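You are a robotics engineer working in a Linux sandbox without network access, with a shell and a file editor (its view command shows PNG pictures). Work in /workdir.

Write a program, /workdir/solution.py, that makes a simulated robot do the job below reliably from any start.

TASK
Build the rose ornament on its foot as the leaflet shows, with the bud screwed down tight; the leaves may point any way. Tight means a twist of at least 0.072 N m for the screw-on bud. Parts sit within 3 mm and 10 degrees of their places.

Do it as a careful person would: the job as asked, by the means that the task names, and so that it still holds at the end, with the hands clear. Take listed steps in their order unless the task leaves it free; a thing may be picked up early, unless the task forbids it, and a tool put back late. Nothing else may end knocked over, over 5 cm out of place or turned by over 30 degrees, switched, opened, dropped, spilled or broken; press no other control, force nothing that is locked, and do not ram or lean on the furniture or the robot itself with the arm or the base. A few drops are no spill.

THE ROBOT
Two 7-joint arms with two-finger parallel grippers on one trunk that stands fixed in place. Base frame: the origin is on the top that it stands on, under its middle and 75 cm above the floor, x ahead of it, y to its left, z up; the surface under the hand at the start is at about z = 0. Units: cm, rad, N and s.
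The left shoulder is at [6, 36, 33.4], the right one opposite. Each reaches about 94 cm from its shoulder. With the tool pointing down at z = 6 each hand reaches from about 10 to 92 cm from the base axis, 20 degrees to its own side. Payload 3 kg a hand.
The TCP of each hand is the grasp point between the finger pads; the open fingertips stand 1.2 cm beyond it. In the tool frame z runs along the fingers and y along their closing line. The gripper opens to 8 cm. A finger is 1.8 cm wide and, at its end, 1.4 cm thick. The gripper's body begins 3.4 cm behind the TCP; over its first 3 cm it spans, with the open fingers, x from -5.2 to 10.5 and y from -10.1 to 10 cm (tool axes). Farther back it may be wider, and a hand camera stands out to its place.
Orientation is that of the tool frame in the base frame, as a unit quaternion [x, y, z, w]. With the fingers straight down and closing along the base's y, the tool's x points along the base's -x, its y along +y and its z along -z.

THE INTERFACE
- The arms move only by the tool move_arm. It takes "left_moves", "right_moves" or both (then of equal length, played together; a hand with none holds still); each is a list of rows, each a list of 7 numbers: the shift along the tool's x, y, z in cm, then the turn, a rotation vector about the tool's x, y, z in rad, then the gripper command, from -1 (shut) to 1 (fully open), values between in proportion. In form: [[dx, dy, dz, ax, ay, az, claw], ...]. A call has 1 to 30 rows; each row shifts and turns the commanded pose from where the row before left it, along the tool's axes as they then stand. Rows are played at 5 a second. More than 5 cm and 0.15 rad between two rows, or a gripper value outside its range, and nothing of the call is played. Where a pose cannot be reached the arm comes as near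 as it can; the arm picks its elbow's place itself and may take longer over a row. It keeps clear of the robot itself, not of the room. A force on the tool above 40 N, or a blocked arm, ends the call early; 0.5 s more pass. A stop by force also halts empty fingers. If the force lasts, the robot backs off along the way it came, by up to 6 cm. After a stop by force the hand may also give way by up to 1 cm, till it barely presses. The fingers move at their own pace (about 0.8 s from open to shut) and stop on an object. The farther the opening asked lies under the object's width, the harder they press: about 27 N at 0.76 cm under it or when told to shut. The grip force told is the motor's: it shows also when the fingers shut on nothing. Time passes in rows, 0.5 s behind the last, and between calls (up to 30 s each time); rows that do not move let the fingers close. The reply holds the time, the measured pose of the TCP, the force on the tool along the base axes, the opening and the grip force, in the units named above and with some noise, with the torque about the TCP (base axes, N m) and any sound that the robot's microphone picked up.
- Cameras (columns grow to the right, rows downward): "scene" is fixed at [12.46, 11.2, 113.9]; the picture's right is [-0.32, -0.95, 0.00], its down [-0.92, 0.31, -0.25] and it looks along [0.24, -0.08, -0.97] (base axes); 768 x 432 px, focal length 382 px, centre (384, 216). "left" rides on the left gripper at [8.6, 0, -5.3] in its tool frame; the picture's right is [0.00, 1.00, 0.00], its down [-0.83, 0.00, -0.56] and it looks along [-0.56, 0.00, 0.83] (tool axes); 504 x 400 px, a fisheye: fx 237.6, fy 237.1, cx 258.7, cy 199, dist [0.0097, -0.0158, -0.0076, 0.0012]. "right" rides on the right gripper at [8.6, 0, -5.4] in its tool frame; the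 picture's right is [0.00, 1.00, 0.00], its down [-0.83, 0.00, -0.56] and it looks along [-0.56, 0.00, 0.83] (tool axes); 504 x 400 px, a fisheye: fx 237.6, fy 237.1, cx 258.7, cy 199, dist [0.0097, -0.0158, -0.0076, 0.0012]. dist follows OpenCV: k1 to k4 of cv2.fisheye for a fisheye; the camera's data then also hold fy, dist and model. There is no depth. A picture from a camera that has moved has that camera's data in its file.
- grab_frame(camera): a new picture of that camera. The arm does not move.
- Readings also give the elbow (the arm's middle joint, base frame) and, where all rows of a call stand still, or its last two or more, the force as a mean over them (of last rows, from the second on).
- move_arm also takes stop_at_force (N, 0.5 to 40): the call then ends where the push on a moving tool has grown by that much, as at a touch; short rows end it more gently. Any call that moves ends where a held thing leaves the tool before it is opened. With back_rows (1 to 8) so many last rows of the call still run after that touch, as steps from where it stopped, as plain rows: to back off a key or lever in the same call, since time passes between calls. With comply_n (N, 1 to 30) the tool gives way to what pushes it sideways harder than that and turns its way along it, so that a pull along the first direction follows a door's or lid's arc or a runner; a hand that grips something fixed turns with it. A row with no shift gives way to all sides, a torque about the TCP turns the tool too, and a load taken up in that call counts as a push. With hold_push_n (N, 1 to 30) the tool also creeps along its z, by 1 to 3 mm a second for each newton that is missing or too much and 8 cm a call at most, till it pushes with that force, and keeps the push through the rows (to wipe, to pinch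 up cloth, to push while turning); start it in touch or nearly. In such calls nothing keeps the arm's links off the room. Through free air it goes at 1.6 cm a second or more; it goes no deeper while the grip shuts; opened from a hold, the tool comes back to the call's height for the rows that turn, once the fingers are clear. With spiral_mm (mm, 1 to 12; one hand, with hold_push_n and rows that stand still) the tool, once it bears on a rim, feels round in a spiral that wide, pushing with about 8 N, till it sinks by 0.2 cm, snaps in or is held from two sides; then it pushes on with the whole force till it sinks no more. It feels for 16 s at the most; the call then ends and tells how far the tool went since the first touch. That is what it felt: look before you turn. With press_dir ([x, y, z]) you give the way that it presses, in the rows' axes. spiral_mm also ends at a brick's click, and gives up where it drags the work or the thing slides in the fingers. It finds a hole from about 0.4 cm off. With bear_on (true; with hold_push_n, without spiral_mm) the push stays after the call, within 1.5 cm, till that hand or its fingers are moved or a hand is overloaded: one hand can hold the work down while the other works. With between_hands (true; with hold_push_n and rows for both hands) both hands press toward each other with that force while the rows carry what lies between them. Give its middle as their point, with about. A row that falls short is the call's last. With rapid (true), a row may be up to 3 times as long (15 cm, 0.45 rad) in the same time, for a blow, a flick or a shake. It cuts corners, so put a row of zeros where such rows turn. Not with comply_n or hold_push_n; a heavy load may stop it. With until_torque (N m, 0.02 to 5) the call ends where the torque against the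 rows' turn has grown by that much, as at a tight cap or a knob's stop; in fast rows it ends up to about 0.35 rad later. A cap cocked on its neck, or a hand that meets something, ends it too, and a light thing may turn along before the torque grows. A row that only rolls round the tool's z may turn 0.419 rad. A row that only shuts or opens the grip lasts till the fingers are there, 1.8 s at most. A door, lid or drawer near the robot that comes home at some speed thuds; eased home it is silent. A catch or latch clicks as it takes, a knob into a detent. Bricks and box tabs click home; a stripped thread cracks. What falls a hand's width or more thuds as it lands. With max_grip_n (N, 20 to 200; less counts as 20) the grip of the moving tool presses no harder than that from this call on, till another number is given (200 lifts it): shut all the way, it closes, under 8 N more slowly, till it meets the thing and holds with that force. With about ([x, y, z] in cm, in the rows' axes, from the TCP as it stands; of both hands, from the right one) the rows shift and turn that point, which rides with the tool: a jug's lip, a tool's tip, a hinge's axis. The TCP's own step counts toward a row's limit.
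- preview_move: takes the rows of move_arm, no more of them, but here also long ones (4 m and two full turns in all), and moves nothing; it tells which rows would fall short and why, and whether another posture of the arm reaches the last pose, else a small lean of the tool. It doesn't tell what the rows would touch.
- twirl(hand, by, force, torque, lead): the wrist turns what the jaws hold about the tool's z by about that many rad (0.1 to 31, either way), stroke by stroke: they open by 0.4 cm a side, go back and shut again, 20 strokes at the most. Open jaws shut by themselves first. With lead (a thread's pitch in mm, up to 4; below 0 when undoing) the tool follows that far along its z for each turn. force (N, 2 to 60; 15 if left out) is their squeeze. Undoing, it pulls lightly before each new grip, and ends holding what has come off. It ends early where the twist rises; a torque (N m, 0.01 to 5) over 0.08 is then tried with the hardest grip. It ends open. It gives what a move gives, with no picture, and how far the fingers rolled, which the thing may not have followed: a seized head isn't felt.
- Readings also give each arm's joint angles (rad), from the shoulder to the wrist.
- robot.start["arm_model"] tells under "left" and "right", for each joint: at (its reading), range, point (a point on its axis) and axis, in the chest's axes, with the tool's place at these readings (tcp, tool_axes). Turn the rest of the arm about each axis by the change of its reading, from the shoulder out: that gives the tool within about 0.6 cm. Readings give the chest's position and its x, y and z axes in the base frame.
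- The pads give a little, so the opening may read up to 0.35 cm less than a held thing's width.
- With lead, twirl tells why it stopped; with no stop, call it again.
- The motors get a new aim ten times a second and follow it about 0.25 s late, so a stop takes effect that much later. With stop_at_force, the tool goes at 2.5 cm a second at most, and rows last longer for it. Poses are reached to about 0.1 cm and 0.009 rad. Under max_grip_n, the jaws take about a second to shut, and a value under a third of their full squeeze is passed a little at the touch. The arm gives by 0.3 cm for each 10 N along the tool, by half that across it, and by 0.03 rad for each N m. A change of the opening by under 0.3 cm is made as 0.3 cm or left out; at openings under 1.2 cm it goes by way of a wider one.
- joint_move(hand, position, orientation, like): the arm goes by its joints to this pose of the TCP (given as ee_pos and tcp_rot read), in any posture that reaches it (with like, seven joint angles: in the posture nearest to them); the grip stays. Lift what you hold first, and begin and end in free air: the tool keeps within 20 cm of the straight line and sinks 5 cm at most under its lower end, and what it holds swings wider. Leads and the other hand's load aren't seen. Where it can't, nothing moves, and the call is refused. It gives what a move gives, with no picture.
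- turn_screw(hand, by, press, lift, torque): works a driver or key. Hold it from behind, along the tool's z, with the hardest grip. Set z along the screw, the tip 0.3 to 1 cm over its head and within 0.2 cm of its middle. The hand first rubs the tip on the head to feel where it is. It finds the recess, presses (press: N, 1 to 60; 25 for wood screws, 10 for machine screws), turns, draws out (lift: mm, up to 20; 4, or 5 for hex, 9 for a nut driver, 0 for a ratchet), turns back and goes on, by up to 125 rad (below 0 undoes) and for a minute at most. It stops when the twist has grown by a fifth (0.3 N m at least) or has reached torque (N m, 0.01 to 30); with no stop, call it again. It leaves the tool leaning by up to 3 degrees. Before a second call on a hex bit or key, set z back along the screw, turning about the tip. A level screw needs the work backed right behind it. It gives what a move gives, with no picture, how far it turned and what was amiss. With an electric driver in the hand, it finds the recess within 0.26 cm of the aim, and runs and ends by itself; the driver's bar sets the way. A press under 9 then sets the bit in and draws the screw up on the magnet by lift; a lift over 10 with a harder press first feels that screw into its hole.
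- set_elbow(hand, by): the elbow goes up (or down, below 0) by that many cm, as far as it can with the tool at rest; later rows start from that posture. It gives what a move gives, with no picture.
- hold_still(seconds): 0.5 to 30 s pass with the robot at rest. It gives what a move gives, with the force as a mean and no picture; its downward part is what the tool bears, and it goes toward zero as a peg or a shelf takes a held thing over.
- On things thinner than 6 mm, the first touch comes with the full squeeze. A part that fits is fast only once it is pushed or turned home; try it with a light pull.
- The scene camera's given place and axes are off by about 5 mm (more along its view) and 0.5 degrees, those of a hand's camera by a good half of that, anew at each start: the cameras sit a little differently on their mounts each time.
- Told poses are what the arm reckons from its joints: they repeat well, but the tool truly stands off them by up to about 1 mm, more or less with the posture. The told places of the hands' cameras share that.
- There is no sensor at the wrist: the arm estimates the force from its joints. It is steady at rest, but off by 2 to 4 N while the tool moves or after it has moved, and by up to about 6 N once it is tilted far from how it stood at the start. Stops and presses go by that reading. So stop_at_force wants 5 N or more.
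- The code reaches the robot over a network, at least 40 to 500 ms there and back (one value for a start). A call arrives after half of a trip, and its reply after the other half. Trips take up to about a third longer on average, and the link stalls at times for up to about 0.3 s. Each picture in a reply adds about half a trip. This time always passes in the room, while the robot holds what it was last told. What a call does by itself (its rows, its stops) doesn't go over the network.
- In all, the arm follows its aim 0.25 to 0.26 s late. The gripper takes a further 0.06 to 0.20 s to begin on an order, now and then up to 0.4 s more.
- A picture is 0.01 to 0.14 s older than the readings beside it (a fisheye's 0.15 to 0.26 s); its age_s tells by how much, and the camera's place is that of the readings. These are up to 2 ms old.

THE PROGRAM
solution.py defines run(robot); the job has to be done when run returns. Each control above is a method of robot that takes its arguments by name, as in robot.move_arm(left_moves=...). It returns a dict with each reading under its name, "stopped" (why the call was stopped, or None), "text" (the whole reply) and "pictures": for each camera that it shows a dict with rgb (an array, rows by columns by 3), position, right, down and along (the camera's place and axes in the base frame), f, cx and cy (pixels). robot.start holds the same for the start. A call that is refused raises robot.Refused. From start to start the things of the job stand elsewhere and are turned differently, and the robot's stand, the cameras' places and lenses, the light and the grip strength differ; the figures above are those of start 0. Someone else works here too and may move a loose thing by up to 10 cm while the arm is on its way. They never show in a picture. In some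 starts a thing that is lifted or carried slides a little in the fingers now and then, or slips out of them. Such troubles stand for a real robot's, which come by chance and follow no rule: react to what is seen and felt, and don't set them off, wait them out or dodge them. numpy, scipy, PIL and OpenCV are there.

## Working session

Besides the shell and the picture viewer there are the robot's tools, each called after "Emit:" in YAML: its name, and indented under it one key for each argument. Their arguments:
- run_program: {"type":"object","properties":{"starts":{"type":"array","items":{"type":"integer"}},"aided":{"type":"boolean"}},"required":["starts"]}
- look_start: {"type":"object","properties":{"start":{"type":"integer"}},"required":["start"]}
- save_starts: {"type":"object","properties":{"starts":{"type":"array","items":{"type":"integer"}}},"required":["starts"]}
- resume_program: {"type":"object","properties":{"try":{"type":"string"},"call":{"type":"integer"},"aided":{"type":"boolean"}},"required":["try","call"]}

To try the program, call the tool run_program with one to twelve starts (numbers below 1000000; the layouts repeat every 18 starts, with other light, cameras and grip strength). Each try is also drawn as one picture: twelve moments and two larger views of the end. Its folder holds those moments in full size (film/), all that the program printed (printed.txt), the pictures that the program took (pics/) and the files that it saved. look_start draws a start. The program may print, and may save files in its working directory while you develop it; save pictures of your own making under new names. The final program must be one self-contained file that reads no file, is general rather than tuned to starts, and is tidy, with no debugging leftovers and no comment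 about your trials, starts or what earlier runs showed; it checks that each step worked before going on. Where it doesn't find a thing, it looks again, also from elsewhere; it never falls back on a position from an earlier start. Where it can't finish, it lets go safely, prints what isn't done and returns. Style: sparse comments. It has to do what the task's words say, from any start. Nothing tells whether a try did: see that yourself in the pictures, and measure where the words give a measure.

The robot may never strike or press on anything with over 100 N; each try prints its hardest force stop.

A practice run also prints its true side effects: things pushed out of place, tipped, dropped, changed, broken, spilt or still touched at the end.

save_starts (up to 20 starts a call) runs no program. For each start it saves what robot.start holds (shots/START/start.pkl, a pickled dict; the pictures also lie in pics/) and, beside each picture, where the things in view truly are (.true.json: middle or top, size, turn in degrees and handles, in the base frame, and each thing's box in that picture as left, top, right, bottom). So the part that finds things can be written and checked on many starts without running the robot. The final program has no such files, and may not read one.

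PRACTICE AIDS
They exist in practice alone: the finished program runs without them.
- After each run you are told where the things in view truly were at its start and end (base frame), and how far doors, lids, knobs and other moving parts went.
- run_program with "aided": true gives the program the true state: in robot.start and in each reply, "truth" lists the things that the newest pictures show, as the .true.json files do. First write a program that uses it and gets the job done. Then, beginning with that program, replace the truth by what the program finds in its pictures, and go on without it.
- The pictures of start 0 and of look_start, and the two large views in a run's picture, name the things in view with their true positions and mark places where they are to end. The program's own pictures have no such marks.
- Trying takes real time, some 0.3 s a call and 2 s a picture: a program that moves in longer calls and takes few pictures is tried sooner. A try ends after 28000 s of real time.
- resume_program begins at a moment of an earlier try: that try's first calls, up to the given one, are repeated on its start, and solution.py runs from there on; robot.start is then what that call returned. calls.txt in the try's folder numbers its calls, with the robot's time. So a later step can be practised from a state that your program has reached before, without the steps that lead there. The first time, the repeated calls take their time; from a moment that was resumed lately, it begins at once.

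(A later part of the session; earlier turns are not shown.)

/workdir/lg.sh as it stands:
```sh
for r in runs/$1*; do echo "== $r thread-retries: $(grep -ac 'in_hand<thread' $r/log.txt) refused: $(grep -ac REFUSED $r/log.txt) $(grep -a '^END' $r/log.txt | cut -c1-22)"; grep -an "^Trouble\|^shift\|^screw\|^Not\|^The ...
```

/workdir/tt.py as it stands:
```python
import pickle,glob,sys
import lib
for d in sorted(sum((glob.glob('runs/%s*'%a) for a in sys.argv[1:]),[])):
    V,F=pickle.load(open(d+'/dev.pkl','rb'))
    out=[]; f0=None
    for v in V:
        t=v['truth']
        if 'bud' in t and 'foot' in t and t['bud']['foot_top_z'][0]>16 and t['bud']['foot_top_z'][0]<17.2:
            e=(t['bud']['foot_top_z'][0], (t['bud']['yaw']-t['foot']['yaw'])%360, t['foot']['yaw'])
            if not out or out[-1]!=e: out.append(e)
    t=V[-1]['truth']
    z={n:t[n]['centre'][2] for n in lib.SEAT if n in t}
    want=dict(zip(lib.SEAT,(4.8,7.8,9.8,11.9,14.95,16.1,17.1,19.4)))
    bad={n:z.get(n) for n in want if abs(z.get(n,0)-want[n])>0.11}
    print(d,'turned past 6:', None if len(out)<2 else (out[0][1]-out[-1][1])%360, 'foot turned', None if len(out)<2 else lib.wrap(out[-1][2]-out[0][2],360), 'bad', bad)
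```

Emit:
run_program:
  starts: [203,201,217,229,231,226,233,220]
  aided: true

```text
start 203: the program ran to its end; ended at 1157 s after 552 calls; force stops 0; side effects: none; picture: runs/054_start203/film.png
truly, at the start (base frame, cm): ornament foot middle [25.4, -0.6, 8.7], turned 10.0 degrees; long stem sleeve middle [18.1, 38.9, 2.9], turned -67.0 degrees; leaf collar middle [18.0, -22.2, 1.9], turned 7.0 degrees; short stem sleeve middle [21.4, -33.1, 2.2], turned 31.0 degrees; sepal star middle [35.5, 22.8, 1.7], turned 108.0 degrees; large petal cup middle [32.9, 37.7, 3.2], turned -71.0 degrees; medium petal cup middle [34.9, -33.2, 3.1], turned -147.0 degrees; small petal cup middle [35.1, 11.8, 2.4], turned 101.0 degrees; screw-on bud middle [32.3, -10.4, 1.6], turned 126.0 degrees; glue nozzle middle [48.0, -34.5, 16.9], turned to 120.0 degrees (shut 0.0, open 120.0); glue bottle collar middle [48.0, -34.5, 15.0], turned -128.0 degrees; glue bottle middle [48.0, -34.5, 7.8], turned -128.0 degrees; narrow three-petal cone middle [42.9, 1.4, 2.7], its own corners [[40.3, 4.3, 0.2], [41.7, -2.4, 0.2], [45.4, -1.4, 0.2], [46.0, 4.1, 0.1]], 67% lying open; wide two-petal cone middle [49.6, -3.6, 1.1], its own corners [[46.6, -2.8, 2.3], [48.6, -6.3, 0.1], [49.7, -7.0, 1.5], [51.4, -2.1, 0.4]], 47% lying open; wide three-petal cone middle [43.2, 9.6, 1.8], its own corners [[39.7, 13.0, 1.6], [40.5, 5.7, 0.9], [42.3, 5.7, 3.0], [45.8, 10.2, 0.3]], 49% lying open; narrow two-petal cone middle [57.2, -6.9, 0.7], its own corners [[54.7, -7.4, 1.5], [54.6, -7.5, 0.9], [57.1, -9.5, 1.1], [58.5, -5.5, 0.4]], 100% lying open
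truly, at the end (base frame, cm): ornament foot middle [25.0, -1.0, 8.7], turned -2.0 degrees; long stem sleeve middle [25.0, -1.0, 4.8], turned -164.0 degrees; leaf collar middle [25.0, -1.0, 7.8], turned 39.0 degrees; short stem sleeve middle [25.0, -1.0, 9.8], turned -56.0 degrees; sepal star middle [24.8, -0.7, 11.9], turned -147.0 degrees; large petal cup middle [24.8, -1.2, 15.0], turned 141.0 degrees; medium petal cup middle [24.9, -0.9, 16.1], turned -147.0 degrees; small petal cup middle [24.9, -1.0, 17.1], turned 69.0 degrees; screw-on bud middle [25.0, -1.0, 19.4], turned -66.0 degrees
truly, parts that move: glue nozzle turns from 0 (shut) to 120 (open) degrees: 120 at the start, 120 to 120 on the way, 120 at the end; thirty second key slides from 0 (shut) to 2 (open) mm: -0 at the start, -0 to -0 on the way, -0 at the end; sixty second key slides from 0 (shut) to 2 (open) mm: -0 at the start, -0 to -0 on the way, -0 at the end

start 201: the program ran to its end; ended at 1461 s after 613 calls; force stops 0; side effects: none; picture: runs/054_start201/film.png
truly, at the start (base frame, cm): ornament foot middle [21.9, 1.0, 8.7], turned -95.0 degrees; long stem sleeve middle [35.6, 28.8, 2.9], turned 136.0 degrees; leaf collar middle [36.4, -11.0, 1.4], turned 20.0 degrees; short stem sleeve middle [27.4, -29.4, 2.2], turned -84.0 degrees; sepal star middle [22.5, 18.9, 1.7], turned -80.0 degrees; large petal cup middle [25.5, 39.5, 3.2], turned 7.0 degrees; medium petal cup middle [38.6, -29.1, 2.6], turned 86.0 degrees; small petal cup middle [31.9, 17.8, 2.9], turned 67.0 degrees; screw-on bud middle [19.0, -27.6, 2.5], turned -14.0 degrees; glue nozzle middle [48.0, -34.5, 16.9], turned to 120.0 degrees (shut 0.0, open 120.0); glue bottle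 collar middle [48.0, -34.5, 15.0], turned -128.0 degrees; leaflet middle [66.8, 18.0, 13.3], turned -90.0 degrees; orange middle [67.4, -59.1, 16.4], turned -90.0 degrees; orange middle [64.7, -52.6, 10.6], turned -41.0 degrees; glue bottle middle [48.0, -34.5, 7.8], turned -128.0 degrees; bird house ornament middle [50.9, -60.7, 13.8], turned -144.0 degrees
truly, at the end (base frame, cm): ornament foot middle [21.8, 0.7, 8.7], turned -107.0 degrees; long stem sleeve middle [21.9, 0.8, 4.8], turned 142.0 degrees; leaf collar middle [21.8, 0.7, 7.8], turned 19.0 degrees; short stem sleeve middle [21.9, 0.8, 9.8], turned 100.0 degrees; sepal star middle [21.6, 0.4, 11.9], turned -35.0 degrees; large petal cup middle [22.0, 0.7, 15.0], turned -108.0 degrees; medium petal cup middle [21.9, 0.7, 16.1], turned 36.0 degrees; small petal cup middle [21.7, 0.8, 17.1], turned 35.0 degrees; screw-on bud middle [21.8, 0.7, 19.4], turned -83.0 degrees
truly, parts that move: glue nozzle turns from 0 (shut) to 120 (open) degrees: 120 at the start, 120 to 120 on the way, 120 at the end; thirty second key slides from 0 (shut) to 2 (open) mm: -0 at the start, -0 to -0 on the way, -0 at the end; sixty second key slides from 0 (shut) to 2 (open) mm: -0 at the start, -0 to -0 on the way, -0 at the end; glue gun switch slides from 0 (shut) to 9 (open) mm: 0 at the start, 0 to 0 on the way, 0 at the end

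start 217: the program ran to its end; ended at 1754 s after 815 calls; force stops 0; side effects: none; picture: runs/054_start217/film.png
truly, at the start (base frame, cm): ornament foot middle [23.7, -1.8, 8.7], turned -3.0 degrees; long stem sleeve middle [19.1, 26.2, 2.9], turned -174.0 degrees; leaf collar middle [21.0, -31.9, 1.9], turned -81.0 degrees; short stem sleeve middle [18.9, -43.3, 2.2], turned -10.0 degrees; sepal star middle [21.1, 13.6, 1.7], turned -59.0 degrees; large petal cup middle [30.9, 34.0, 3.2], turned -125.0 degrees; medium petal cup middle [35.5, -36.1, 3.1], turned 170.0 degrees; small petal cup middle [33.4, 12.5, 2.9], turned 130.0 degrees; screw-on bud middle [27.3, -16.6, 2.5], turned -75.0 degrees; glue nozzle middle [48.0, -34.5, 16.9], turned to 120.0 degrees (shut 0.0, open 120.0); glue bottle collar middle [48.0, -34.5, 15.0], turned -128.0 degrees; bird house ornament middle [50.9, -60.7, 13.8], turned -144.0 degrees; oval sign middle [50.0, -59.5, 9.1], turned -144.0 degrees; glue bottle middle [48.0, -34.5, 7.8], turned -128.0 degrees; orange middle [64.7, -52.6, 10.6], turned -41.0 degrees; orange middle [67.4, -59.1, 16.4], turned -90.0 degrees
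truly, at the end (base frame, cm): ornament foot middle [23.9, -1.4, 8.7], turned -13.0 degrees; long stem sleeve middle [23.9, -1.4, 4.8], turned -158.0 degrees; leaf collar middle [23.9, -1.3, 7.8], turned -95.0 degrees; short stem sleeve middle [23.9, -1.4, 9.8], turned 31.0 degrees; sepal star middle [23.5, -1.4, 11.9], turned -85.0 degrees; large petal cup middle [24.0, -1.6, 15.0], turned -158.0 degrees; medium petal cup middle [24.0, -1.3, 16.1], turned 131.0 degrees; small petal cup middle [23.9, -1.4, 17.1], turned -159.0 degrees; screw-on bud middle [23.9, -1.4, 19.4], turned 67.0 degrees
truly, parts that move: glue nozzle turns from 0 (shut) to 120 (open) degrees: 120 at the start, 120 to 120 on the way, 120 at the end; thirty second key slides from 0 (shut) to 2 (open) mm: -0 at the start, -0 to -0 on the way, -0 at the end; sixty second key slides from 0 (shut) to 2 (open) mm: -0 at the start, -0 to -0 on the way, -0 at the end

start 229: the program ran to its end; ended at 1137 s after 525 calls; force stops 0; side effects: none; picture: runs/054_start229/film.png
truly, at the start (base frame, cm): ornament foot middle [29.5, 2.2, 8.7], turned -112.0 degrees; long stem sleeve middle [34.1, 29.1, 2.9], turned -64.0 degrees; leaf collar middle [20.9, -26.7, 1.9], turned 0.0 degrees; short stem sleeve middle [22.6, -42.9, 2.2], turned -35.0 degrees; sepal star middle [22.7, 19.4, 1.7], turned -84.0 degrees; large petal cup middle [32.7, 39.1, 3.2], turned 72.0 degrees; medium petal cup middle [25.2, -14.4, 3.1], turned -79.0 degrees; small petal cup middle [35.7, 18.9, 2.9], turned -68.0 degrees; screw-on bud middle [44.3, -15.1, 1.6], turned -169.0 degrees; glue nozzle middle [48.0, -34.5, 16.9], turned to 120.0 degrees (shut 0.0, open 120.0); glue bottle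 collar middle [48.0, -34.5, 15.0], turned -128.0 degrees; leaflet middle [66.8, 18.0, 13.3], turned -90.0 degrees; glue bottle middle [48.0, -34.5, 7.8], turned -128.0 degrees; orange middle [64.7, -52.6, 10.6], turned -41.0 degrees; flattened three-petal cone middle [50.9, 18.6, 1.2], its own corners [[50.1, 20.8, 0.1], [47.4, 15.8, 0.0], [56.0, 14.2, 0.5], [50.5, 20.8, 0.3]], 62% lying open; orange middle [67.4, -59.1, 16.4], turned -90.0 degrees
truly, at the end (base frame, cm): ornament foot middle [29.3, 1.7, 8.7], turned -122.0 degrees; long stem sleeve middle [29.4, 1.7, 4.8], turned -48.0 degrees; leaf collar middle [29.3, 1.7, 7.8], turned -32.0 degrees; short stem sleeve middle [29.3, 1.7, 9.8], turned -6.0 degrees; sepal star middle [29.0, 1.9, 11.9], turned -123.0 degrees; large petal cup middle [29.1, 1.7, 15.0], turned 93.0 degrees; medium petal cup middle [29.2, 1.7, 16.1], turned -122.0 degrees; small petal cup middle [29.4, 1.8, 17.1], turned -52.0 degrees; screw-on bud middle [29.3, 1.7, 19.4], turned 170.0 degrees
truly, parts that move: glue nozzle turns from 0 (shut) to 120 (open) degrees: 120 at the start, 120 to 120 on the way, 120 at the end; thirty second key slides from 0 (shut) to 2 (open) mm: -0 at the start, -0 to -0 on the way, -0 at the end; sixty second key slides from 0 (shut) to 2 (open) mm: -0 at the start, -0 to -0 on the way, -0 at the end

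start 231: the program ran to its end; ended at 1438 s after 628 calls; force stops 0; side effects: none; picture: runs/054_start231/film.png
truly, at the start (base frame, cm): ornament foot middle [28.4, -4.8, 8.7], turned -104.0 degrees; long stem sleeve middle [37.1, 24.0, 2.9], turned 139.0 degrees; leaf collar middle [19.6, -22.8, 1.9], turned -86.0 degrees; short stem sleeve middle [23.8, -40.6, 2.2], turned 17.0 degrees; sepal star middle [21.4, 23.3, 1.7], turned 173.0 degrees; large petal cup middle [25.1, 38.0, 3.2], turned -133.0 degrees; medium petal cup middle [30.5, -29.9, 3.1], turned -16.0 degrees; small petal cup middle [34.9, 16.0, 2.9], turned 62.0 degrees; screw-on bud middle [37.7, -37.9, 1.8], turned 67.0 degrees; glue nozzle middle [48.0, -34.5, 16.9], turned to 120.0 degrees (shut 0.0, open 120.0); glue bottle collar middle [48.0, -34.5, 15.0], turned -128.0 degrees; wide two-petal cone middle [49.6, -3.6, 1.1], its own corners [[46.6, -2.8, 2.3], [48.6, -6.3, 0.1], [49.7, -7.0, 1.5], [51.4, -2.1, 0.4]], 47% lying open; narrow three-petal cone middle [42.9, 1.4, 2.7], its own corners [[40.3, 4.3, 0.2], [41.7, -2.4, 0.2], [45.4, -1.4, 0.2], [46.0, 4.1, 0.1]], 67% lying open; one-petal cone middle [54.1, -10.0, 0.6], its own corners [[52.4, -8.9, 1.3], [52.3, -11.1, 1.1], [55.7, -10.3, 0.2], [55.7, -9.9, 0.2]], 84% lying open; narrow two-petal cone middle [57.2, -6.8, 0.7], its own corners [[54.7, -7.4, 1.5], [54.6, -7.5, 0.9], [57.1, -9.5, 1.1], [58.5, -5.5, 0.4]], 100% lying open; wide three-petal cone middle [43.2, 9.7, 1.8], its own corners [[39.7, 13.0, 1.6], [40.5, 5.7, 0.9], [42.3, 5.7, 3.0], [45.8, 10.3, 0.3]], 49% lying open
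truly, at the end (base frame, cm): ornament foot middle [28.9, -4.6, 8.7], turned -114.0 degrees; long stem sleeve middle [29.0, -4.6, 4.8], turned 122.0 degrees; leaf collar middle [29.0, -4.5, 7.8], turned -146.0 degrees; short stem sleeve middle [28.9, -4.5, 9.8], turned 37.0 degrees; sepal star middle [28.6, -4.4, 11.9], turned -116.0 degrees; large petal cup middle [29.0, -4.4, 15.0], turned -46.0 degrees; medium petal cup middle [28.8, -4.5, 16.1], turned -118.0 degrees; small petal cup middle [28.8, -4.6, 17.1], turned 26.0 degrees; screw-on bud middle [28.9, -4.6, 19.4], turned 5.0 degrees
truly, parts that move: glue nozzle turns from 0 (shut) to 120 (open) degrees: 120 at the start, 120 to 120 on the way, 120 at the end; thirty second key slides from 0 (shut) to 2 (open) mm: -0 at the start, -0 to -0 on the way, -0 at the end; sixty second key slides from 0 (shut) to 2 (open) mm: -0 at the start, -0 to -0 on the way, -0 at the end

start 226: the program ran to its end; ended at 1144 s after 534 calls; force stops 0; side effects: none; picture: runs/054_start226/film.png
truly, at the start (base frame, cm): ornament foot middle [25.5, -4.0, 8.7], turned 10.0 degrees; long stem sleeve middle [37.0, 37.3, 2.9], turned -107.0 degrees; leaf collar middle [19.9, -14.6, 1.9], turned 7.0 degrees; short stem sleeve middle [32.9, -14.1, 2.2], turned 95.0 degrees; sepal star middle [19.0, 22.8, 1.7], turned 160.0 degrees; large petal cup middle [25.2, 37.3, 3.2], turned -84.0 degrees; medium petal cup middle [34.0, -31.9, 3.1], turned -142.0 degrees; small petal cup middle [31.3, 12.3, 2.4], turned 72.0 degrees; screw-on bud middle [23.9, -42.4, 2.5], turned 13.0 degrees; glue nozzle middle [48.0, -34.5, 16.9], turned to 120.0 degrees (shut 0.0, open 120.0); glue bottle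 collar middle [48.0, -34.5, 15.0], turned -128.0 degrees; glue bottle middle [48.0, -34.5, 7.8], turned -128.0 degrees; thirty second key middle [20.7, -55.9, 9.9], slid to -0.0 (shut 0.0, open 0.2); narrow two-petal cone middle [57.2, -6.9, 0.7], its own corners [[54.7, -7.4, 1.5], [54.6, -7.5, 0.9], [57.1, -9.5, 1.1], [58.5, -5.5, 0.4]], 100% lying open; nail lamp middle [24.8, -56.4, 5.0], turned -90.0 degrees; sixty second key middle [20.7, -58.9, 9.9], slid to -0.0 (shut 0.0, open 0.2)
truly, at the end (base frame, cm): ornament foot middle [25.6, -3.8, 8.7], turned 3.0 degrees; long stem sleeve middle [25.6, -3.7, 4.8], turned 130.0 degrees; leaf collar middle [25.6, -3.8, 7.8], turned -39.0 degrees; short stem sleeve middle [25.5, -3.7, 9.8], turned 80.0 degrees; sepal star middle [25.3, -3.4, 11.9], turned -142.0 degrees; large petal cup middle [25.7, -3.9, 15.0], turned -142.0 degrees; medium petal cup middle [25.7, -3.8, 16.1], turned 73.0 degrees; small petal cup middle [25.5, -3.8, 17.1], turned 73.0 degrees; screw-on bud middle [25.6, -3.8, 19.4], turned 37.0 degrees
truly, parts that move: glue nozzle turns from 0 (shut) to 120 (open) degrees: 120 at the start, 120 to 120 on the way, 120 at the end; thirty second key slides from 0 (shut) to 2 (open) mm: -0 at the start, -0 to -0 on the way, -0 at the end; sixty second key slides from 0 (shut) to 2 (open) mm: -0 at the start, -0 to -0 on the way, -0 at the end

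start 233: the program ran to its end; ended at 945 s after 423 calls; force stops 0; side effects: none; picture: runs/054_start233/film.png
truly, at the start (base frame, cm): ornament foot middle [30.0, -2.6, 8.7], turned -144.0 degrees; long stem sleeve middle [18.7, 39.2, 2.9], turned 140.0 degrees; leaf collar middle [22.2, -22.3, 1.9], turned -95.0 degrees; short stem sleeve middle [32.4, -11.5, 1.1], turned 4.0 degrees; sepal star middle [18.1, 15.1, 1.7], turned -26.0 degrees; large petal cup middle [38.8, 37.5, 2.7], turned -88.0 degrees; medium petal cup middle [34.1, -36.5, 3.1], turned -65.0 degrees; small petal cup middle [30.2, 16.8, 2.9], turned 174.0 degrees; screw-on bud middle [23.9, -37.3, 2.5], turned 179.0 degrees; glue nozzle middle [48.0, -34.5, 16.9], turned to 120.0 degrees (shut 0.0, open 120.0); glue bottle collar middle [48.0, -34.5, 15.0], turned -128.0 degrees; bird house ornament middle [50.9, -60.7, 13.8], turned -144.0 degrees; glue bottle middle [48.0, -34.5, 7.8], turned -128.0 degrees; one-petal cone middle [54.1, -10.0, 0.6], its own corners [[52.4, -8.9, 1.3], [52.3, -11.1, 1.1], [55.7, -10.3, 0.2], [55.7, -9.9, 0.2]], 84% lying open; narrow two-petal cone middle [57.2, -6.8, 0.7], its own corners [[54.7, -7.4, 1.5], [54.6, -7.5, 0.9], [57.1, -9.5, 1.1], [58.5, -5.5, 0.4]], 100% lying open; oval sign middle [50.0, -59.5, 9.1], turned -144.0 degrees
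truly, at the end (base frame, cm): ornament foot middle [30.3, -2.2, 8.7], turned -152.0 degrees; leaf collar middle [30.2, -2.3, 7.8], turned -66.0 degrees; large petal cup middle [30.1, -2.3, 15.0], turned 134.0 degrees; medium petal cup middle [30.2, -2.0, 16.1], turned -153.0 degrees; small petal cup middle [30.3, -2.2, 17.1], turned -154.0 degrees; screw-on bud middle [30.3, -2.2, 19.4], turned -59.0 degrees
truly, parts that move: glue nozzle turns from 0 (shut) to 120 (open) degrees: 120 at the start, 120 to 120 on the way, 120 at the end; thirty second key slides from 0 (shut) to 2 (open) mm: -0 at the start, -0 to -0 on the way, -0 at the end; sixty second key slides from 0 (shut) to 2 (open) mm: -0 at the start, -0 to -0 on the way, -0 at the end

start 220: the program ran to its end; ended at 1190 s after 568 calls; force stops 0; side effects: none; picture: runs/054_start220/film.png
truly, at the start (base frame, cm): ornament foot middle [29.3, 1.2, 8.7], turned -164.0 degrees; long stem sleeve middle [24.0, 40.9, 2.9], turned 23.0 degrees; leaf collar middle [21.9, -16.0, 1.9], turned 110.0 degrees; short stem sleeve middle [39.1, -23.8, 1.1], turned 81.0 degrees; sepal star middle [22.4, 19.2, 1.7], turned -85.0 degrees; large petal cup middle [34.8, 38.4, 3.2], turned -154.0 degrees; medium petal cup middle [31.2, -31.8, 3.1], turned -162.0 degrees; small petal cup middle [35.5, 19.4, 2.9], turned 116.0 degrees; screw-on bud middle [34.1, -14.3, 2.5], turned 114.0 degrees; glue nozzle middle [48.0, -34.5, 16.9], turned to 120.0 degrees (shut 0.0, open 120.0); glue bottle collar middle [48.0, -34.5, 15.0], turned -128.0 degrees; leaflet middle [66.8, 18.0, 13.3], turned -90.0 degrees; bird house ornament middle [50.9, -60.7, 13.8], turned -144.0 degrees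; orange middle [67.4, -59.1, 16.4], turned -90.0 degrees; orange middle [64.6, -52.6, 10.6], turned -41.0 degrees; glue bottle middle [48.0, -34.5, 7.8], turned -128.0 degrees
truly, at the end (base frame, cm): ornament foot middle [29.7, 1.0, 8.7], turned -172.0 degrees; long stem sleeve middle [29.7, 1.0, 4.8], turned 79.0 degrees; leaf collar middle [29.7, 1.0, 7.8], turned 129.0 degrees; large petal cup middle [29.7, 0.8, 15.0], turned -174.0 degrees; medium petal cup middle [29.8, 1.0, 16.1], turned 112.0 degrees; small petal cup middle [29.6, 1.0, 17.1], turned 42.0 degrees; screw-on bud middle [29.7, 1.0, 19.4], turned -97.0 degrees
truly, parts that move: glue nozzle turns from 0 (shut) to 120 (open) degrees: 120 at the start, 120 to 120 on the way, 120 at the end; thirty second key slides from 0 (shut) to 2 (open) mm: -0 at the start, -0 to -0 on the way, -0 at the end; sixty second key slides from 0 (shut) to 2 (open) mm: -0 at the start, -0 to -0 on the way, -0 at the end
```

```bash
cd /workdir; ./lg.sh 054 | cut -c1-220; python3 tt.py 054; grep "YAW" runs/054_start203/log.txt runs/054_start233/log.txt | cut -d: -f2- | cut -c1-170
```

```text
== runs/054_start201 thread-retries: 0 refused: 0 END t=1461 cpu 170 {'f
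63:Trouble: the sepal star has been moved
104:Trouble: the right hand did not get there: stopped in row 5 (right hand): the held thing left the tool; the commanded pose is now the me
181:screw []  t=0 call 508 cpu 136
219:The rose is built and its bud is tight.
== runs/054_start203 thread-retries: 0 refused: 0 END t=1157 cpu 134 {'f
8:shift ['bud']  t=0 call 51 cpu 24
70:Trouble: the right hand did not get there: stopped in row 4 (right hand): the held thing left the tool; the commanded pose is now the mea
148:screw []  t=0 call 451 cpu 99
185:The rose is built and its bud is tight.
== runs/054_start217 thread-retries: 0 refused: 0 END t=1754 cpu 541 {'f
7:shift ['bud']  t=0 call 54 cpu 25
62:shift ['short sleeve']  t=0 call 207 cpu 77
76:Trouble: the short sleeve is not where it was seen
92:shift ['short sleeve']  t=0 call 277 cpu 158
109:Trouble: the short sleeve is not where it was seen
123:shift ['short sleeve']  t=0 call 347 cpu 270
255:shift ['bud']  t=0 call 618 cpu 472
286:screw []  t=0 call 727 cpu 511
320:The rose is built and its bud is tight.
== runs/054_start220 thread-retries: 0 refused: 0 END t=1190 cpu 185 {'f
9:shift ['bud']  t=0 call 55 cpu 30
22:  call 117 move_arm play<jaws<let_go<put_on [29.37  1.1  14.45] w3.74  ['heard: thud']
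124:Trouble: something is in the way to the bud
160:shift ['bud']  t=0 call 405 cpu 115
181:screw []  t=0 call 475 cpu 153
216:The rose is built and its bud is tight.
== runs/054_start226 thread-retries: 0 refused: 0 END t=1144 cpu 199 {'f
153:shift ['bud']  t=0 call 365 cpu 94
176:screw []  t=0 call 440 cpu 166
212:The rose is built and its bud is tight.
== runs/054_start229 thread-retries: 0 refused: 0 END t=1137 cpu 192 {'f
162:shift ['bud']  t=0 call 347 cpu 101
185:screw []  t=0 call 418 cpu 155
224:The rose is built and its bud is tight.
== runs/054_start231 thread-retries: 0 refused: 0 END t=1438 cpu 328 {'f
41:Trouble: the short sleeve is not where it was seen
55:shift ['short sleeve']  t=0 call 176 cpu 57
183:shift ['bud']  t=0 call 441 cpu 254
214:screw []  t=0 call 534 cpu 297
250:The rose is built and its bud is tight.
== runs/054_start233 thread-retries: 0 refused: 0 END t=945 cpu 100 {'fo
118:screw []  t=0 call 329 cpu 67
153:The rose is built and its bud is tight.
runs/054_start201 turned past 6: 45.0 foot turned -9.0 bad {}
runs/054_start203 turned past 6: 47.0 foot turned -12.0 bad {}
runs/054_start217 turned past 6: 23.0 foot turned -10.0 bad {}
runs/054_start220 turned past 6: 45.0 foot turned -8.0 bad {}
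runs/054_start226 turned past 6: 39.0 foot turned -7.0 bad {}
runs/054_start229 turned past 6: 41.0 foot turned -10.0 bad {}
runs/054_start231 turned past 6: 34.0 foot turned -10.0 bad {}
runs/054_start233 turned past 6: 33.0 foot turned -8.0 bad {}
  YAW 9.4 true foot 9.0 cup 9.0 rel 52.0 scores [0.73 0.72 0.72] cpu 2.6 True err [-0.07 -0.05] foot [25.3, -0.6, 8.7]
  YAW 9.3 true foot 9.0 cup 9.0 rel 38.0 scores [0.71 0.71 0.71] cpu 2.5 True err [-0.07 -0.06] foot [25.3, -0.6, 8.7]
  YAW 9.3 true foot 9.0 cup 9.0 rel 25.0 scores [0.71 0.71 0.71] cpu 2.4 True err [-0.11  0.03] foot [25.3, -0.7, 8.7]
  YAW 8.7 true foot 9.0 cup 9.0 rel 11.0 scores [0.72 0.71 0.71] cpu 2.4 True err [-0.09  0.02] foot [25.3, -0.7, 8.7]
  YAW 8.1 true foot 9.0 cup 8.0 rel 357.0 scores [0.72 0.72 0.71] cpu 2.5 True err [-0.12  0.03] foot [25.3, -0.7, 8.7]
  YAW 7.9 true foot 9.0 cup 8.0 rel 344.0 scores [0.74 0.73 0.73] cpu 2.5 True err [-0.11  0.04] foot [25.3, -0.7, 8.7]
  YAW 7.5 true foot 9.0 cup 7.0 rel 330.0 scores [0.73 0.73 0.73] cpu 2.5 True err [-0.13  0.01] foot [25.3, -0.7, 8.7]
  YAW 5.6 true foot 7.0 cup 6.0 rel 319.0 scores [0.74 0.73 0.73] cpu 2.4 True err [-0.16  0.07] foot [25.2, -0.8, 8.7]
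  YAW 4.2 true foot 6.0 cup 4.0 rel 307.0 scores [0.7  0.7  0.69] cpu 2.2 True err [-0.1   0.03] foot [25.1, -0.9, 8.7]
  YAW 2.2 true foot 4.0 cup 2.0 rel 296.0 scores [0.69 0.68 0.68] cpu 2.5 True err [-0.11 -0.03] foot [25.1, -0.9, 8.7]
  YAW -3.2 true foot -2.0 cup -3.0 rel 296.0 scores [0.71 0.71 0.71] cpu 2.6 True err [-0.1   0.05] foot [25.0, -1.0, 8.7]
  YAW -1.4 true foot -1.0 cup -2.0 rel 197.0 scores [0.73 0.72 0.72] cpu 2.8 True err [0.09 0.07] foot [30.1, -2.7, 8.7]
  YAW -1.7 true foot -1.0 cup -2.0 rel 184.0 scores [0.76 0.75 0.75] cpu 2.5 True err [0.07 0.04] foot [30.1, -2.7, 8.7]
  YAW -1.7 true foot -1.0 cup -2.0 rel 170.0 scores [0.68 0.68 0.67] cpu 2.4 True err [0.07 0.06] foot [30.1, -2.7, 8.7]
  YAW -2.3 true foot -1.0 cup -3.0 rel 156.0 scores [0.71 0.7  0.7 ] cpu 2.6 True err [0.09 0.1 ] foot [30.1, -2.7, 8.7]
  YAW -2.7 true foot -1.0 cup -3.0 rel 142.0 scores [0.71 0.71 0.7 ] cpu 2.4 True err [ 0.01 -0.02] foot [30.2, -2.6, 8.7]
  YAW -3.0 true foot -1.0 cup -4.0 rel 129.0 scores [0.74 0.73 0.73] cpu 2.5 True err [ 0.02 -0.03] foot [30.2, -2.6, 8.7]
  YAW -3.5 true foot -2.0 cup -4.0 rel 116.0 scores [0.73 0.73 0.73] cpu 2.5 True err [0.09 0.04] foot [30.1, -2.6, 8.7]
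  YAW -5.7 true foot -4.0 cup -6.0 rel 105.0 scores [0.75 0.75 0.75] cpu 2.4 True err [ 0.07 -0.01] foot [30.1, -2.4, 8.7]
  YAW -6.2 true foot -4.0 cup -7.0 rel 92.0 scores [0.74 0.74 0.74] cpu 2.5 True err [-0.03  0.01] foot [30.2, -2.4, 8.7]
  YAW -9.3 true foot -8.0 cup -10.0 rel 93.0 scores [0.71 0.71 0.7 ] cpu 2.5 True err [0.02 0.05] foot [30.3, -2.2, 8.7]
```

```bash
cd /workdir; sed -n 52,150p runs/054_start217/log.txt | cut -c1-210 | grep -v "on_stem<locate"; cat tt.py
```

```text
   fit#31 fit_ornament<find_foot foot v[34, 30, 35, 31] 0.78 moved 0.15/0.0 err [-0.11  0.05  0.  ] tilt 0/0 dyaw 1
   fit#32 fit_ornament<find_foot foot v[35, 34, 36, 37] 0.22 moved 0.20/0.0 err [-22.27 -26.9   -0.  ] tilt 0/0 dyaw 1
   fit#33 fit_ornament<measure_foot foot v[38, 39, 40] 0.84 moved 0.18/0.0 err [ 0.08  0.02 -0.  ] tilt 0/0 dyaw 1
   fit#34 fit_ornament<measure_foot foot v[38, 39, 40] 0.83 moved 0.01/0.0 err [ 0.07  0.02 -0.  ] tilt 0/0 dyaw -1
add ['short sleeve']  t=0 call 199 cpu 75
   fit#35 best_rest<inspect short sleeve v[41, 42] 0.83 moved 0.08/11.4 err [ 0.01 -0.02 -0.07] tilt 0/0
   fit#36 best_rest<inspect short sleeve v[41, 42] 0.65 moved 0.52/17.8 err [-0.06 -0.15 -0.16] tilt 90/0
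   fit#37 best_rest<inspect short sleeve v[41, 42] 0.41 moved 0.66/15.7 err [ 0.15  0.13 -0.16] tilt 90/0
   fit#38 best_rest<inspect short sleeve v[41, 42] 0.39 moved 0.91/22.1 err [-0.29  0.01 -0.61] tilt 76/0
   fit#39 best_rest<inspect short sleeve v[41, 42] 0.67 moved 0.56/18.7 err [-0.1  -0.14 -0.16] tilt 90/0
shift ['short sleeve']  t=0 call 207 cpu 77
plan_shift ['short sleeve']  t=0 call 207 cpu 77
plan_drag ['short sleeve']  t=0 call 207 cpu 95
  -> left by [4.5  7.79 0.  ] lift [ 8.34  3.37 10.1 ] q [ 0.8   0.87  0.59  1.43  0.91  0.49 -2.83]
  call 212 joint_move swing<reach<travel<drag [48.27 -4.91 60.4 ] F[2.4, -0.2, -0.4] M[0.27, 0.27, -0.06] w7.99  []
  call 213 joint_move swing<reach<travel<drag [ 25.21 -32.69  42.  ] F[2.3, 1.3, 0.0] M[0.51, 0.32, -0.24] w7.99  []
  call 214 joint_move swing<reach<travel<drag [ 27.96 -42.33  21.55] F[2.0, 2.2, -0.3] M[0.36, 0.19, -0.21] w7.99  []
  call 215 move_arm play<jaws<drag<shift [ 27.94 -42.33  21.56] F[2.2, 2.4, -0.1] M[0.35, 0.22, -0.21] w7.99  []
  call 216 move_arm play<line<feel<drag [ 19.62 -45.83  11.44] F[1.7, 1.8, 0.7] M[0.41, 0.25, -0.15] w7.99  []
  call 217 move_arm play<line<feel<drag [ 19.63 -45.73   8.04] F[2.0, 2.1, 2.2] M[0.38, 0.35, -0.24] w7.96 stopped in row 20 (left hand): the force on the tool changed by as much as was asked; the commanded pos
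  call 218 move_arm play<line<feel<drag [ 19.67 -45.69   8.03] F[3.0, 2.4, 3.1] M[0.54, 0.35, -0.14] w7.96 stopped in row 3 (left hand): the force on the tool changed by as much as was asked; the commanded pose
  call 219 move_arm play<line<drag<shift [ 24.03 -37.98   8.08] F[2.4, 0.7, 0.8] M[0.4, 0.16, -0.38] w7.99  []
add ['short sleeve']  t=434 call 220 cpu 140
   fit#40 best_rest<inspect short sleeve v[43, 44] 0.00 moved 0.91/0.0 err [ 2.4   3.76 -0.77] tilt 0/90
Trouble: the short sleeve is not where it was seen
recover []  t=0 call 230 cpu 142
survey []  t=449 call 231 cpu 142
   fit#41 fit_ornament<find_foot foot v[49, 48, 46, 45] 0.83 moved 0.15/0.0 err [-0.08  0.04 -0.  ] tilt 0/0 dyaw -1
   fit#42 fit_ornament<find_foot foot v[49, 46, 48, 45] 0.81 moved 0.49/0.0 err [-0.07  0.05 -0.  ] tilt 0/0 dyaw -1
   fit#43 fit_ornament<find_foot foot v[49, 50, 48, 45] 0.21 moved 0.10/0.0 err [-22.05 -28.29  -0.  ] tilt 0/0 dyaw -1
   fit#44 fit_ornament<find_foot foot v[50, 49, 48, 47] 0.23 moved 0.70/0.0 err [  5.65 -49.37   0.  ] tilt 0/0 dyaw -1
   fit#45 fit_ornament<find_foot foot v[49, 46, 48, 45] 0.18 moved 0.51/0.0 err [-25.58   2.23   0.  ] tilt 0/0 dyaw -1
   fit#46 fit_ornament<measure_foot foot v[51, 52, 53] 0.82 moved 0.14/0.0 err [ 0.06  0.02 -0.  ] tilt 0/0 dyaw -1
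   fit#47 fit_ornament<measure_foot foot v[51, 52, 53] 0.83 moved 0.00/0.0 err [ 0.06  0.02 -0.  ] tilt 0/0 dyaw 0
add ['short sleeve']  t=0 call 270 cpu 156
   fit#48 best_rest<inspect short sleeve v[54, 55] 0.91 moved 0.03/1.3 err [ 0.   -0.08  0.04] tilt 90/90
   fit#49 best_rest<inspect short sleeve v[54, 55] 0.88 moved 0.93/45.1 err [ 0.02 -0.05  0.12] tilt 93/90
   fit#50 best_rest<inspect short sleeve v[54, 55] 0.50 moved 0.90/0.1 err [-0.02 -0.04 -0.86] tilt 90/90
   fit#51 best_rest<inspect short sleeve v[54, 55] 0.88 moved 0.93/45.6 err [ 0.03 -0.05  0.13] tilt 87/90
   fit#52 best_rest<inspect short sleeve v[54, 55] 0.74 moved 0.23/13.5 err [-0.03 -0.13 -0.09] tilt 13/90
shift ['short sleeve']  t=0 call 277 cpu 158
plan_shift ['short sleeve']  t=0 call 277 cpu 158
plan_drag ['short sleeve']  t=0 call 277 cpu 167
  -> left by [4.23 1.54 0.  ] lift [7.5  4.97 8.96] q [ 1.18  0.75  0.01  1.47  1.15  0.85 -2.9 ]
  call 281 joint_move swing<reach<travel<drag [51.42 -2.41 64.39] F[2.6, -0.4, -0.1] M[0.15, 0.33, -0.12] w7.99  []
  call 282 joint_move swing<reach<travel<drag [ 26.11 -38.63  42.02] F[2.7, 0.5, 0.8] M[0.4, 0.17, -0.23] w7.99  []
  call 283 joint_move swing<reach<travel<drag [ 26.1  -38.64  18.44] F[2.0, 0.4, -0.3] M[0.47, 0.33, -0.18] w7.99  []
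  call 284 move_arm play<jaws<drag<shift [ 26.12 -38.64  18.46] F[2.3, 0.4, 0.1] M[0.48, 0.28, -0.18] w7.99  []
  call 285 move_arm play<line<feel<drag [ 18.69 -43.59   9.31] F[1.5, -0.3, 0.0] M[0.48, 0.19, -0.17] w7.99  []
  call 286 move_arm play<line<feel<drag [ 18.74 -43.61   7.03] F[2.3, 0.9, 0.6] M[0.39, 0.24, -0.23] w7.99 stopped in row 15 (left hand): the force on the tool changed by as much as was asked; the commanded pos
  call 287 move_arm play<line<feel<drag [ 18.77 -43.65   7.02] F[2.6, 1.1, 1.3] M[0.42, 0.23, -0.15] w7.99 stopped in row 3 (left hand): the force on the tool changed by as much as was asked; the commanded pose
  call 288 move_arm play<line<drag<shift [ 22.99 -41.97   7.06] F[1.9, 0.1, 0.1] M[0.37, 0.19, -0.14] w7.99  []
add ['short sleeve']  t=584 call 289 cpu 254
   fit#53 best_rest<inspect short sleeve v[56, 57] 0.28 moved 1.60/10.2 err [ 0.55  1.02 -0.07] tilt 100/90
   fit#54 best_rest<inspect short sleeve v[56, 57] 0.03 moved 1.06/0.6 err [ 1.49  1.75 -0.86] tilt 90/90
   fit#55 best_rest<inspect short sleeve v[56, 57] 0.01 moved 0.21/0.1 err [1.4  2.47 0.04] tilt 90/90
   fit#56 best_rest<inspect short sleeve v[56, 57] 0.26 moved 1.66/42.0 err [ 0.59  1.07 -0.05] tilt 79/90
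Trouble: the short sleeve is not where it was seen
recover []  t=0 call 301 cpu 256
survey []  t=602 call 302 cpu 256
   fit#57 fit_ornament<find_foot foot v[60, 61, 58, 62] 0.79 moved 0.22/0.0 err [-0.13  0.12  0.  ] tilt 0/0 dyaw 0
   fit#58 fit_ornament<find_foot foot v[61, 60, 58, 62] 0.79 moved 0.38/0.0 err [-0.12  0.12  0.  ] tilt 0/0 dyaw 0
   fit#59 fit_ornament<find_foot foot v[61, 60, 62, 59] 0.17 moved 0.29/0.0 err [-21.85 -28.45  -0.  ] tilt 0/0 dyaw 0
   fit#60 fit_ornament<measure_foot foot v[63, 64, 65] 0.84 moved 0.24/0.0 err [ 0.08 -0.   -0.  ] tilt 0/0 dyaw 0
   fit#61 fit_ornament<measure_foot foot v[63, 64, 65] 0.84 moved 0.01/0.0 err [ 0.07 -0.   -0.  ] tilt 0/0 dyaw -1
add ['short sleeve']  t=0 call 340 cpu 269
   fit#62 best_rest<inspect short sleeve v[66, 67] 0.94 moved 0.07/2.2 err [0.08 0.04 0.04] tilt 90/90
   fit#63 best_rest<inspect short sleeve v[66, 67] 0.91 moved 1.00/47.0 err [0.07 0.02 0.  ] tilt 94/90
   fit#64 best_rest<inspect short sleeve v[66, 67] 0.44 moved 0.90/4.3 err [ 0.07  0.02 -0.86] tilt 90/90
   fit#65 best_rest<inspect short sleeve v[66, 67] 0.91 moved 0.88/43.4 err [ 0.07  0.01 -0.  ] tilt 86/90
   fit#66 best_rest<inspect short sleeve v[66, 67] 0.78 moved 0.22/13.2 err [ 0.05 -0.06 -0.11] tilt 13/90
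shift ['short sleeve']  t=0 call 347 cpu 270
plan_shift ['short sleeve']  t=0 call 347 cpu 270
  -> left sweep rest [ 43.48 -23.12   1.14] axis [0.42 0.91 0.  ]
take short sleeve: left kind sweep sweep 1.6/0.56 lift [ 3.3   2.26 13.96] q [1.17 0.75 0.   1.35 0.61 1.02 1.43]
   fit#67 confirm<grip short sleeve v[68] 0.78 moved 0.16/0.2 err [-0.07 -0.    0.04] tilt 90/90
  call 360 move_arm play<jaws<grip<take [ 23.23 -39.48   2.73] F[1.1, -0.7, -0.4] M[0.45, 0.19, -0.24] w2.23  []
add ['short sleeve']  t=749 call 372 cpu 413
   fit#68 best_rest<inspect short sleeve v[71, 72] 0.92 moved 0.15/0.3 err [-0.06  0.01  0.04] tilt 90/90
   fit#69 best_rest<inspect short sleeve v[71, 72] 0.88 moved 0.94/44.7 err [-0.06 -0.    0.06] tilt 89/90
   fit#70 best_rest<inspect short sleeve v[71, 72] 0.37 moved 0.36/1.4 err [0.28 0.33 0.04] tilt 90/90
   fit#71 best_rest<inspect short sleeve v[71, 72] 0.88 moved 0.85/45.4 err [-0.06 -0.    0.07] tilt 92/90
take short sleeve: left kind (1.5, 70) sweep 0.0/0.00 lift [0.   0.   9.86] q [ 0.91  0.57  0.02  1.79  0.49  0.67 -1.44]
   fit#72 confirm<grip short sleeve v[73] 0.87 moved 0.08/0.1 err [-0.02  0.08  0.04] tilt 90/90
  call 391 move_arm play<jaws<grip<take [ 44.31 -21.59   1.7 ] F[0.8, -0.1, 0.6] M[0.25, 0.1, -0.11] w2.23  []
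   fit#73 fit_ornament<foot_shift foot v[75] 0.75 moved 0.18/0.0 err [-0.08  0.09  0.  ] tilt 0/0 dyaw -1
thread ['left', 'short sleeve']  t=796 call 400 cpu 416
on_stem ['short sleeve']  t=808 call 405 cpu 416
   fit#74 fit_ornament<foot_shift foot v[76] 0.84 moved 0.19/0.0 err [ 0.21  0.05 -0.  ] tilt 0/0 dyaw -1
add ['sepal star']  t=0 call 409 cpu 417
   fit#76 best_rest<inspect sepal star v[77, 78] 0.90 moved 0.13/0.3 err [ 0.02  0.   -0.02] tilt 0/0 dyaw 0
   fit#77 best_rest<inspect sepal star v[77, 78] 0.68 moved 0.13/4.3 err [ 0.02 -0.01  0.61] tilt 179/0 dyaw -0
take sepal star: right kind (1, 0) sweep 0.0/0.00 lift [ 2.28 -3.29 15.1 ] q [ 1.18  0.08  0.    2.31 -0.    0.75  0.63]
   fit#78 confirm<grip sepal star v[79] 0.89 moved 0.07/0.0 err [ 0.06 -0.06 -0.01] tilt 0/0 dyaw 0
  call 428 move_arm play<jaws<grip<take [23.71 15.08  2.45] F[1.0, 1.5, 0.9] M[-0.24, 0.1, 0.19] w4.64  []
   fit#79 fit_ornament<foot_shift foot v[81] 0.83 moved 0.03/0.0 err [ 0.05  0.03 -0.  ] tilt 0/0 dyaw -1
thread ['right', 'sepal star']  t=865 call 436 cpu 420
on_stem ['sepal star']  t=874 call 440 cpu 420
import pickle,glob,sys
import lib
for d in sorted(sum((glob.glob('runs/%s*'%a) for a in sys.argv[1:]),[])):
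    V,F=pickle.load(open(d+'/dev.pkl','rb'))
    out=[]; f0=None
    for v in V:
        t=v['truth']
        if 'bud' in t and 'foot' in t and t['bud']['foot_top_z'][0]>16 and t['bud']['foot_top_z'][0]<17.2:
            e=(t['bud']['foot_top_z'][0], (t['bud']['yaw']-t['foot']['yaw'])%360, t['foot']['yaw'])
            if not out or out[-1]!=e: out.append(e)
    t=V[-1]['truth']
    z={n:t[n]['centre'][2] for n in lib.SEAT if n in t}
    want=dict(zip(lib.SEAT,(4.8,7.8,9.8,11.9,14.95,16.1,17.1,19.4)))
    bad={n:z.get(n) for n in want if abs(z.get(n,0)-want[n])>0.11}
    print(d,'turned past 6:', None if len(out)<2 else (out[0][1]-out[-1][1])%360, 'foot turned', None if len(out)<2 else lib.wrap(out[-1][2]-out[0][2],360), 'bad', bad)
```

```bash
cd /workdir; sed -n 34,72p runs/054_start231/log.txt | cut -c1-210 | grep -v "on_stem<locate"; echo; sed -n 55,70p runs/054_start201/log.txt | cut -c1-200; echo; sed -n 118,128p runs/054_start220/log.txt | cut -c1-250
```

```text
add ['short sleeve']  t=0 call 114 cpu 39
   fit#22 best_rest<inspect short sleeve v[23, 24] 0.21 moved 0.33/6.2 err [-2.89 99.23 -1.06] tilt 90/0
   fit#23 best_rest<inspect short sleeve v[23, 24] 0.19 moved 0.53/1.1 err [-3.28 99.31 -1.06] tilt 90/0
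   fit#24 best_rest<inspect short sleeve v[23, 24] 0.22 moved 0.18/10.3 err [-2.99 99.09 -1.06] tilt 90/0
   fit#25 best_rest<inspect short sleeve v[23, 24] 0.22 moved 0.37/7.6 err [-3.07 99.08 -1.06] tilt 90/0
   fit#26 best_rest<inspect short sleeve v[23, 24] 0.19 moved 0.27/0.5 err [-2.9  98.91 -0.97] tilt 0/0
Trouble: the short sleeve is not where it was seen
recover []  t=0 call 123 cpu 41
survey []  t=237 call 124 cpu 41
   fit#27 fit_ornament<find_foot foot v[29, 25, 30, 26] 0.80 moved 0.21/0.0 err [-0.14 -0.22 -0.  ] tilt 0/0 dyaw -1
   fit#28 fit_ornament<find_foot foot v[29, 25, 30, 26] 0.80 moved 0.19/0.0 err [-0.14 -0.22 -0.  ] tilt 0/0 dyaw -1
   fit#29 fit_ornament<find_foot foot v[30, 29, 31, 32] 0.27 moved 0.30/0.0 err [-27.11 -24.2    0.  ] tilt 0/0 dyaw -1
   fit#30 fit_ornament<measure_foot foot v[33, 34, 35] 0.76 moved 0.23/0.0 err [-0.03 -0.02 -0.  ] tilt 0/0 dyaw -1
   fit#31 fit_ornament<measure_foot foot v[33, 34, 35] 0.78 moved 0.00/0.0 err [-0.02 -0.03 -0.  ] tilt 0/0 dyaw -2
add ['short sleeve']  t=0 call 169 cpu 55
   fit#32 best_rest<inspect short sleeve v[36, 37] 0.83 moved 0.41/7.2 err [ 0.05 -0.06 -0.07] tilt 0/0
   fit#33 best_rest<inspect short sleeve v[36, 37] 0.56 moved 1.05/29.1 err [-0.18 -0.34 -0.81] tilt 90/0
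   fit#34 best_rest<inspect short sleeve v[36, 37] 0.34 moved 0.71/5.1 err [ 0.19 -0.04 -0.48] tilt 93/0
   fit#35 best_rest<inspect short sleeve v[36, 37] 0.45 moved 1.04/21.5 err [-0.26 -0.4  -1.01] tilt 93/0
   fit#36 best_rest<inspect short sleeve v[36, 37] 0.62 moved 0.99/4.7 err [-0.27 -0.37 -1.06] tilt 90/0
shift ['short sleeve']  t=0 call 176 cpu 57
plan_shift ['short sleeve']  t=0 call 176 cpu 57
  -> left sweep rest [ 42. -24.   0.] axis [ 0. -0.  1.]
take short sleeve: left kind sweep sweep 0.5/0.20 lift [ 3.87 -1.01 15.1 ] q [ 1.17  0.89  0.01  1.09  0.58  1.09 -1.18]
   fit#37 confirm<grip short sleeve v[38] 0.62 moved 0.15/0.1 err [-0.1  -0.05 -0.06] tilt 0/0
  call 190 move_arm play<jaws<grip<take [ 23.75 -40.43   3.47] F[-2.4, 0.0, 3.1] M[0.14, 0.0, 0.13] w2.16  []
add ['short sleeve']  t=404 call 202 cpu 190
   fit#38 best_rest<inspect short sleeve v[41, 42] 0.88 moved 0.13/3.0 err [-0.05  0.02 -0.07] tilt 0/0
take short sleeve: right kind (2.0, 38) sweep 0.0/0.00 lift [ 0.  0. 11.] q [ 0.54  0.13 -0.    2.39 -0.45  1.19 -0.42]
   fit#39 confirm<grip short sleeve v[43] 0.80 moved 0.05/0.0 err [-0.01  0.05 -0.07] tilt 0/0
  call 221 move_arm play<jaws<grip<take [ 42.12 -24.05   2.04] F[-0.3, -1.3, 1.9] M[0.18, 0.08, -0.03] w2.21  []
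   fit#40 fit_ornament<foot_shift foot v[45] 0.79 moved 0.17/0.0 err [ 0.13 -0.08 -0.  ] tilt 0/0 dyaw -2
thread ['right', 'short sleeve']  t=455 call 229 cpu 198
  call 232 move_arm play<line<feel<thread [28.46 -4.74 10.63] F[-1.9, -3.5, 3.0] M[0.36, -0.19, 0.02] w2.2 stopped in row 7 (right hand): the force on the tool changed by as much as was asked; the commanded pos
on_stem ['short sleeve']  t=469 call 234 cpu 198
   fit#41 fit_ornament<foot_shift foot v[46] 0.76 moved 0.11/0.0 err [-0.01  0.06 -0.  ] tilt 0/0 dyaw -2
add ['sepal star']  t=0 call 237 cpu 199

   fit#35 fit_ornament<foot_shift foot v[39] 0.81 moved 0.09/0.0 err [-0.09 -0.11  0.  ] tilt 0/0 dyaw -0
   fit#36 on_stem<locate short sleeve v[39] 0.66 moved 0.11/0.4 err [-0.   -0.05 -0.18] tilt 0/0
add ['sepal star']  t=0 call 197 cpu 70
   fit#37 best_rest<inspect sepal star v[40, 41] 0.87 moved 0.14/0.3 err [-0.03  0.01 -0.01] tilt 0/0 dyaw -0
   fit#38 best_rest<inspect sepal star v[40, 41] 0.67 moved 0.26/0.8 err [-0.03  0.04  0.62] tilt 178/0 dyaw -0
take sepal star: right kind (1, 0) sweep 0.0/0.00 lift [ 6.32 -6.41 10.1 ] q [ 1.14  0.17  0.    2.35 -0.    0.62 -2.8 ]
   fit#39 confirm<grip sepal star v[42] 0.17 moved 0.14/1.8 err [-1.79 -4.55 -0.02] tilt 0/0 dyaw -7
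   fit#40 confirm<grip sepal star v[42] 0.20 moved 0.02/0.0 err [-1.8  -4.54 -0.02] tilt 0/0 dyaw -7
Trouble: the sepal star has been moved
recover []  t=0 call 212 cpu 73
survey []  t=448 call 214 cpu 73
   fit#41 fit_ornament<find_foot foot v[44, 47, 43, 46] 0.79 moved 0.08/0.0 err [-0.07 -0.19 -0.  ] tilt 0/0 dyaw 0
   fit#42 fit_ornament<find_foot foot v[44, 47, 43, 46] 0.79 moved 0.23/0.0 err [-0.07 -0.19 -0.  ] tilt 0/0 dyaw 0
   fit#43 fit_ornament<measure_foot foot v[49, 50, 51] 0.80 moved 0.16/0.0 err [ 0.   -0.05  0.  ] tilt 0/0 dyaw -0
   fit#44 fit_ornament<measure_foot foot v[49, 50, 51] 0.79 moved 0.00/0.0 err [ 0.01 -0.05  0.  ] tilt 0/0 dyaw -3
add ['sepal star']  t=0 call 252 cpu 84

   fit#73 on_stem<locate small cup v[57] 0.76 moved 0.05/0.5 err [-0.09  0.06  0.05] tilt 0/0 dyaw -1
add ['bud']  t=0 call 332 cpu 86
   fit#74 best_rest<inspect bud v[58, 59] 0.85 moved 1.07/0.6 err [ 0.   -0.03  0.02] tilt 90/89
take bud: right kind (4.5, 70) sweep 0.0/0.00 lift [0.   0.   9.38] q [-0.38 -0.09  0.    2.72  0.5   0.71 -2.39]
  call 349 move_arm play<line<feel<grip [ 41.1  -46.65   5.91] F[2.9, 0.8, 0.2] M[-0.04, 0.33, 0.02] w4.93 stopped in row 19 (right hand): the force on the tool changed by as much as was asked; the commanded pose now  []
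  call 350 move_arm play<line<feel<grip [ 41.08 -46.62   5.89] F[1.7, 0.2, -0.4] M[-0.02, 0.08, -0.07] w4.93 stopped in row 2 (right hand): the force on the tool changed by as much as was asked; the commanded pose now l []
Trouble: something is in the way to the bud
recover []  t=633 call 350 cpu 89
survey []  t=636 call 352 cpu 89
   fit#75 fit_ornament<find_foot foot v[60, 64, 61, 65] 0.70 moved 0.14/0.0 err [-0.05 -0.16  0.  ] tilt 0/0 dyaw -1
   fit#76 fit_ornament<find_foot foot v[60, 64, 61, 65] 0.51 moved 0.11/0.0 err [-0.03 -0.13  0.  ] tilt 0/0 dyaw 11
```

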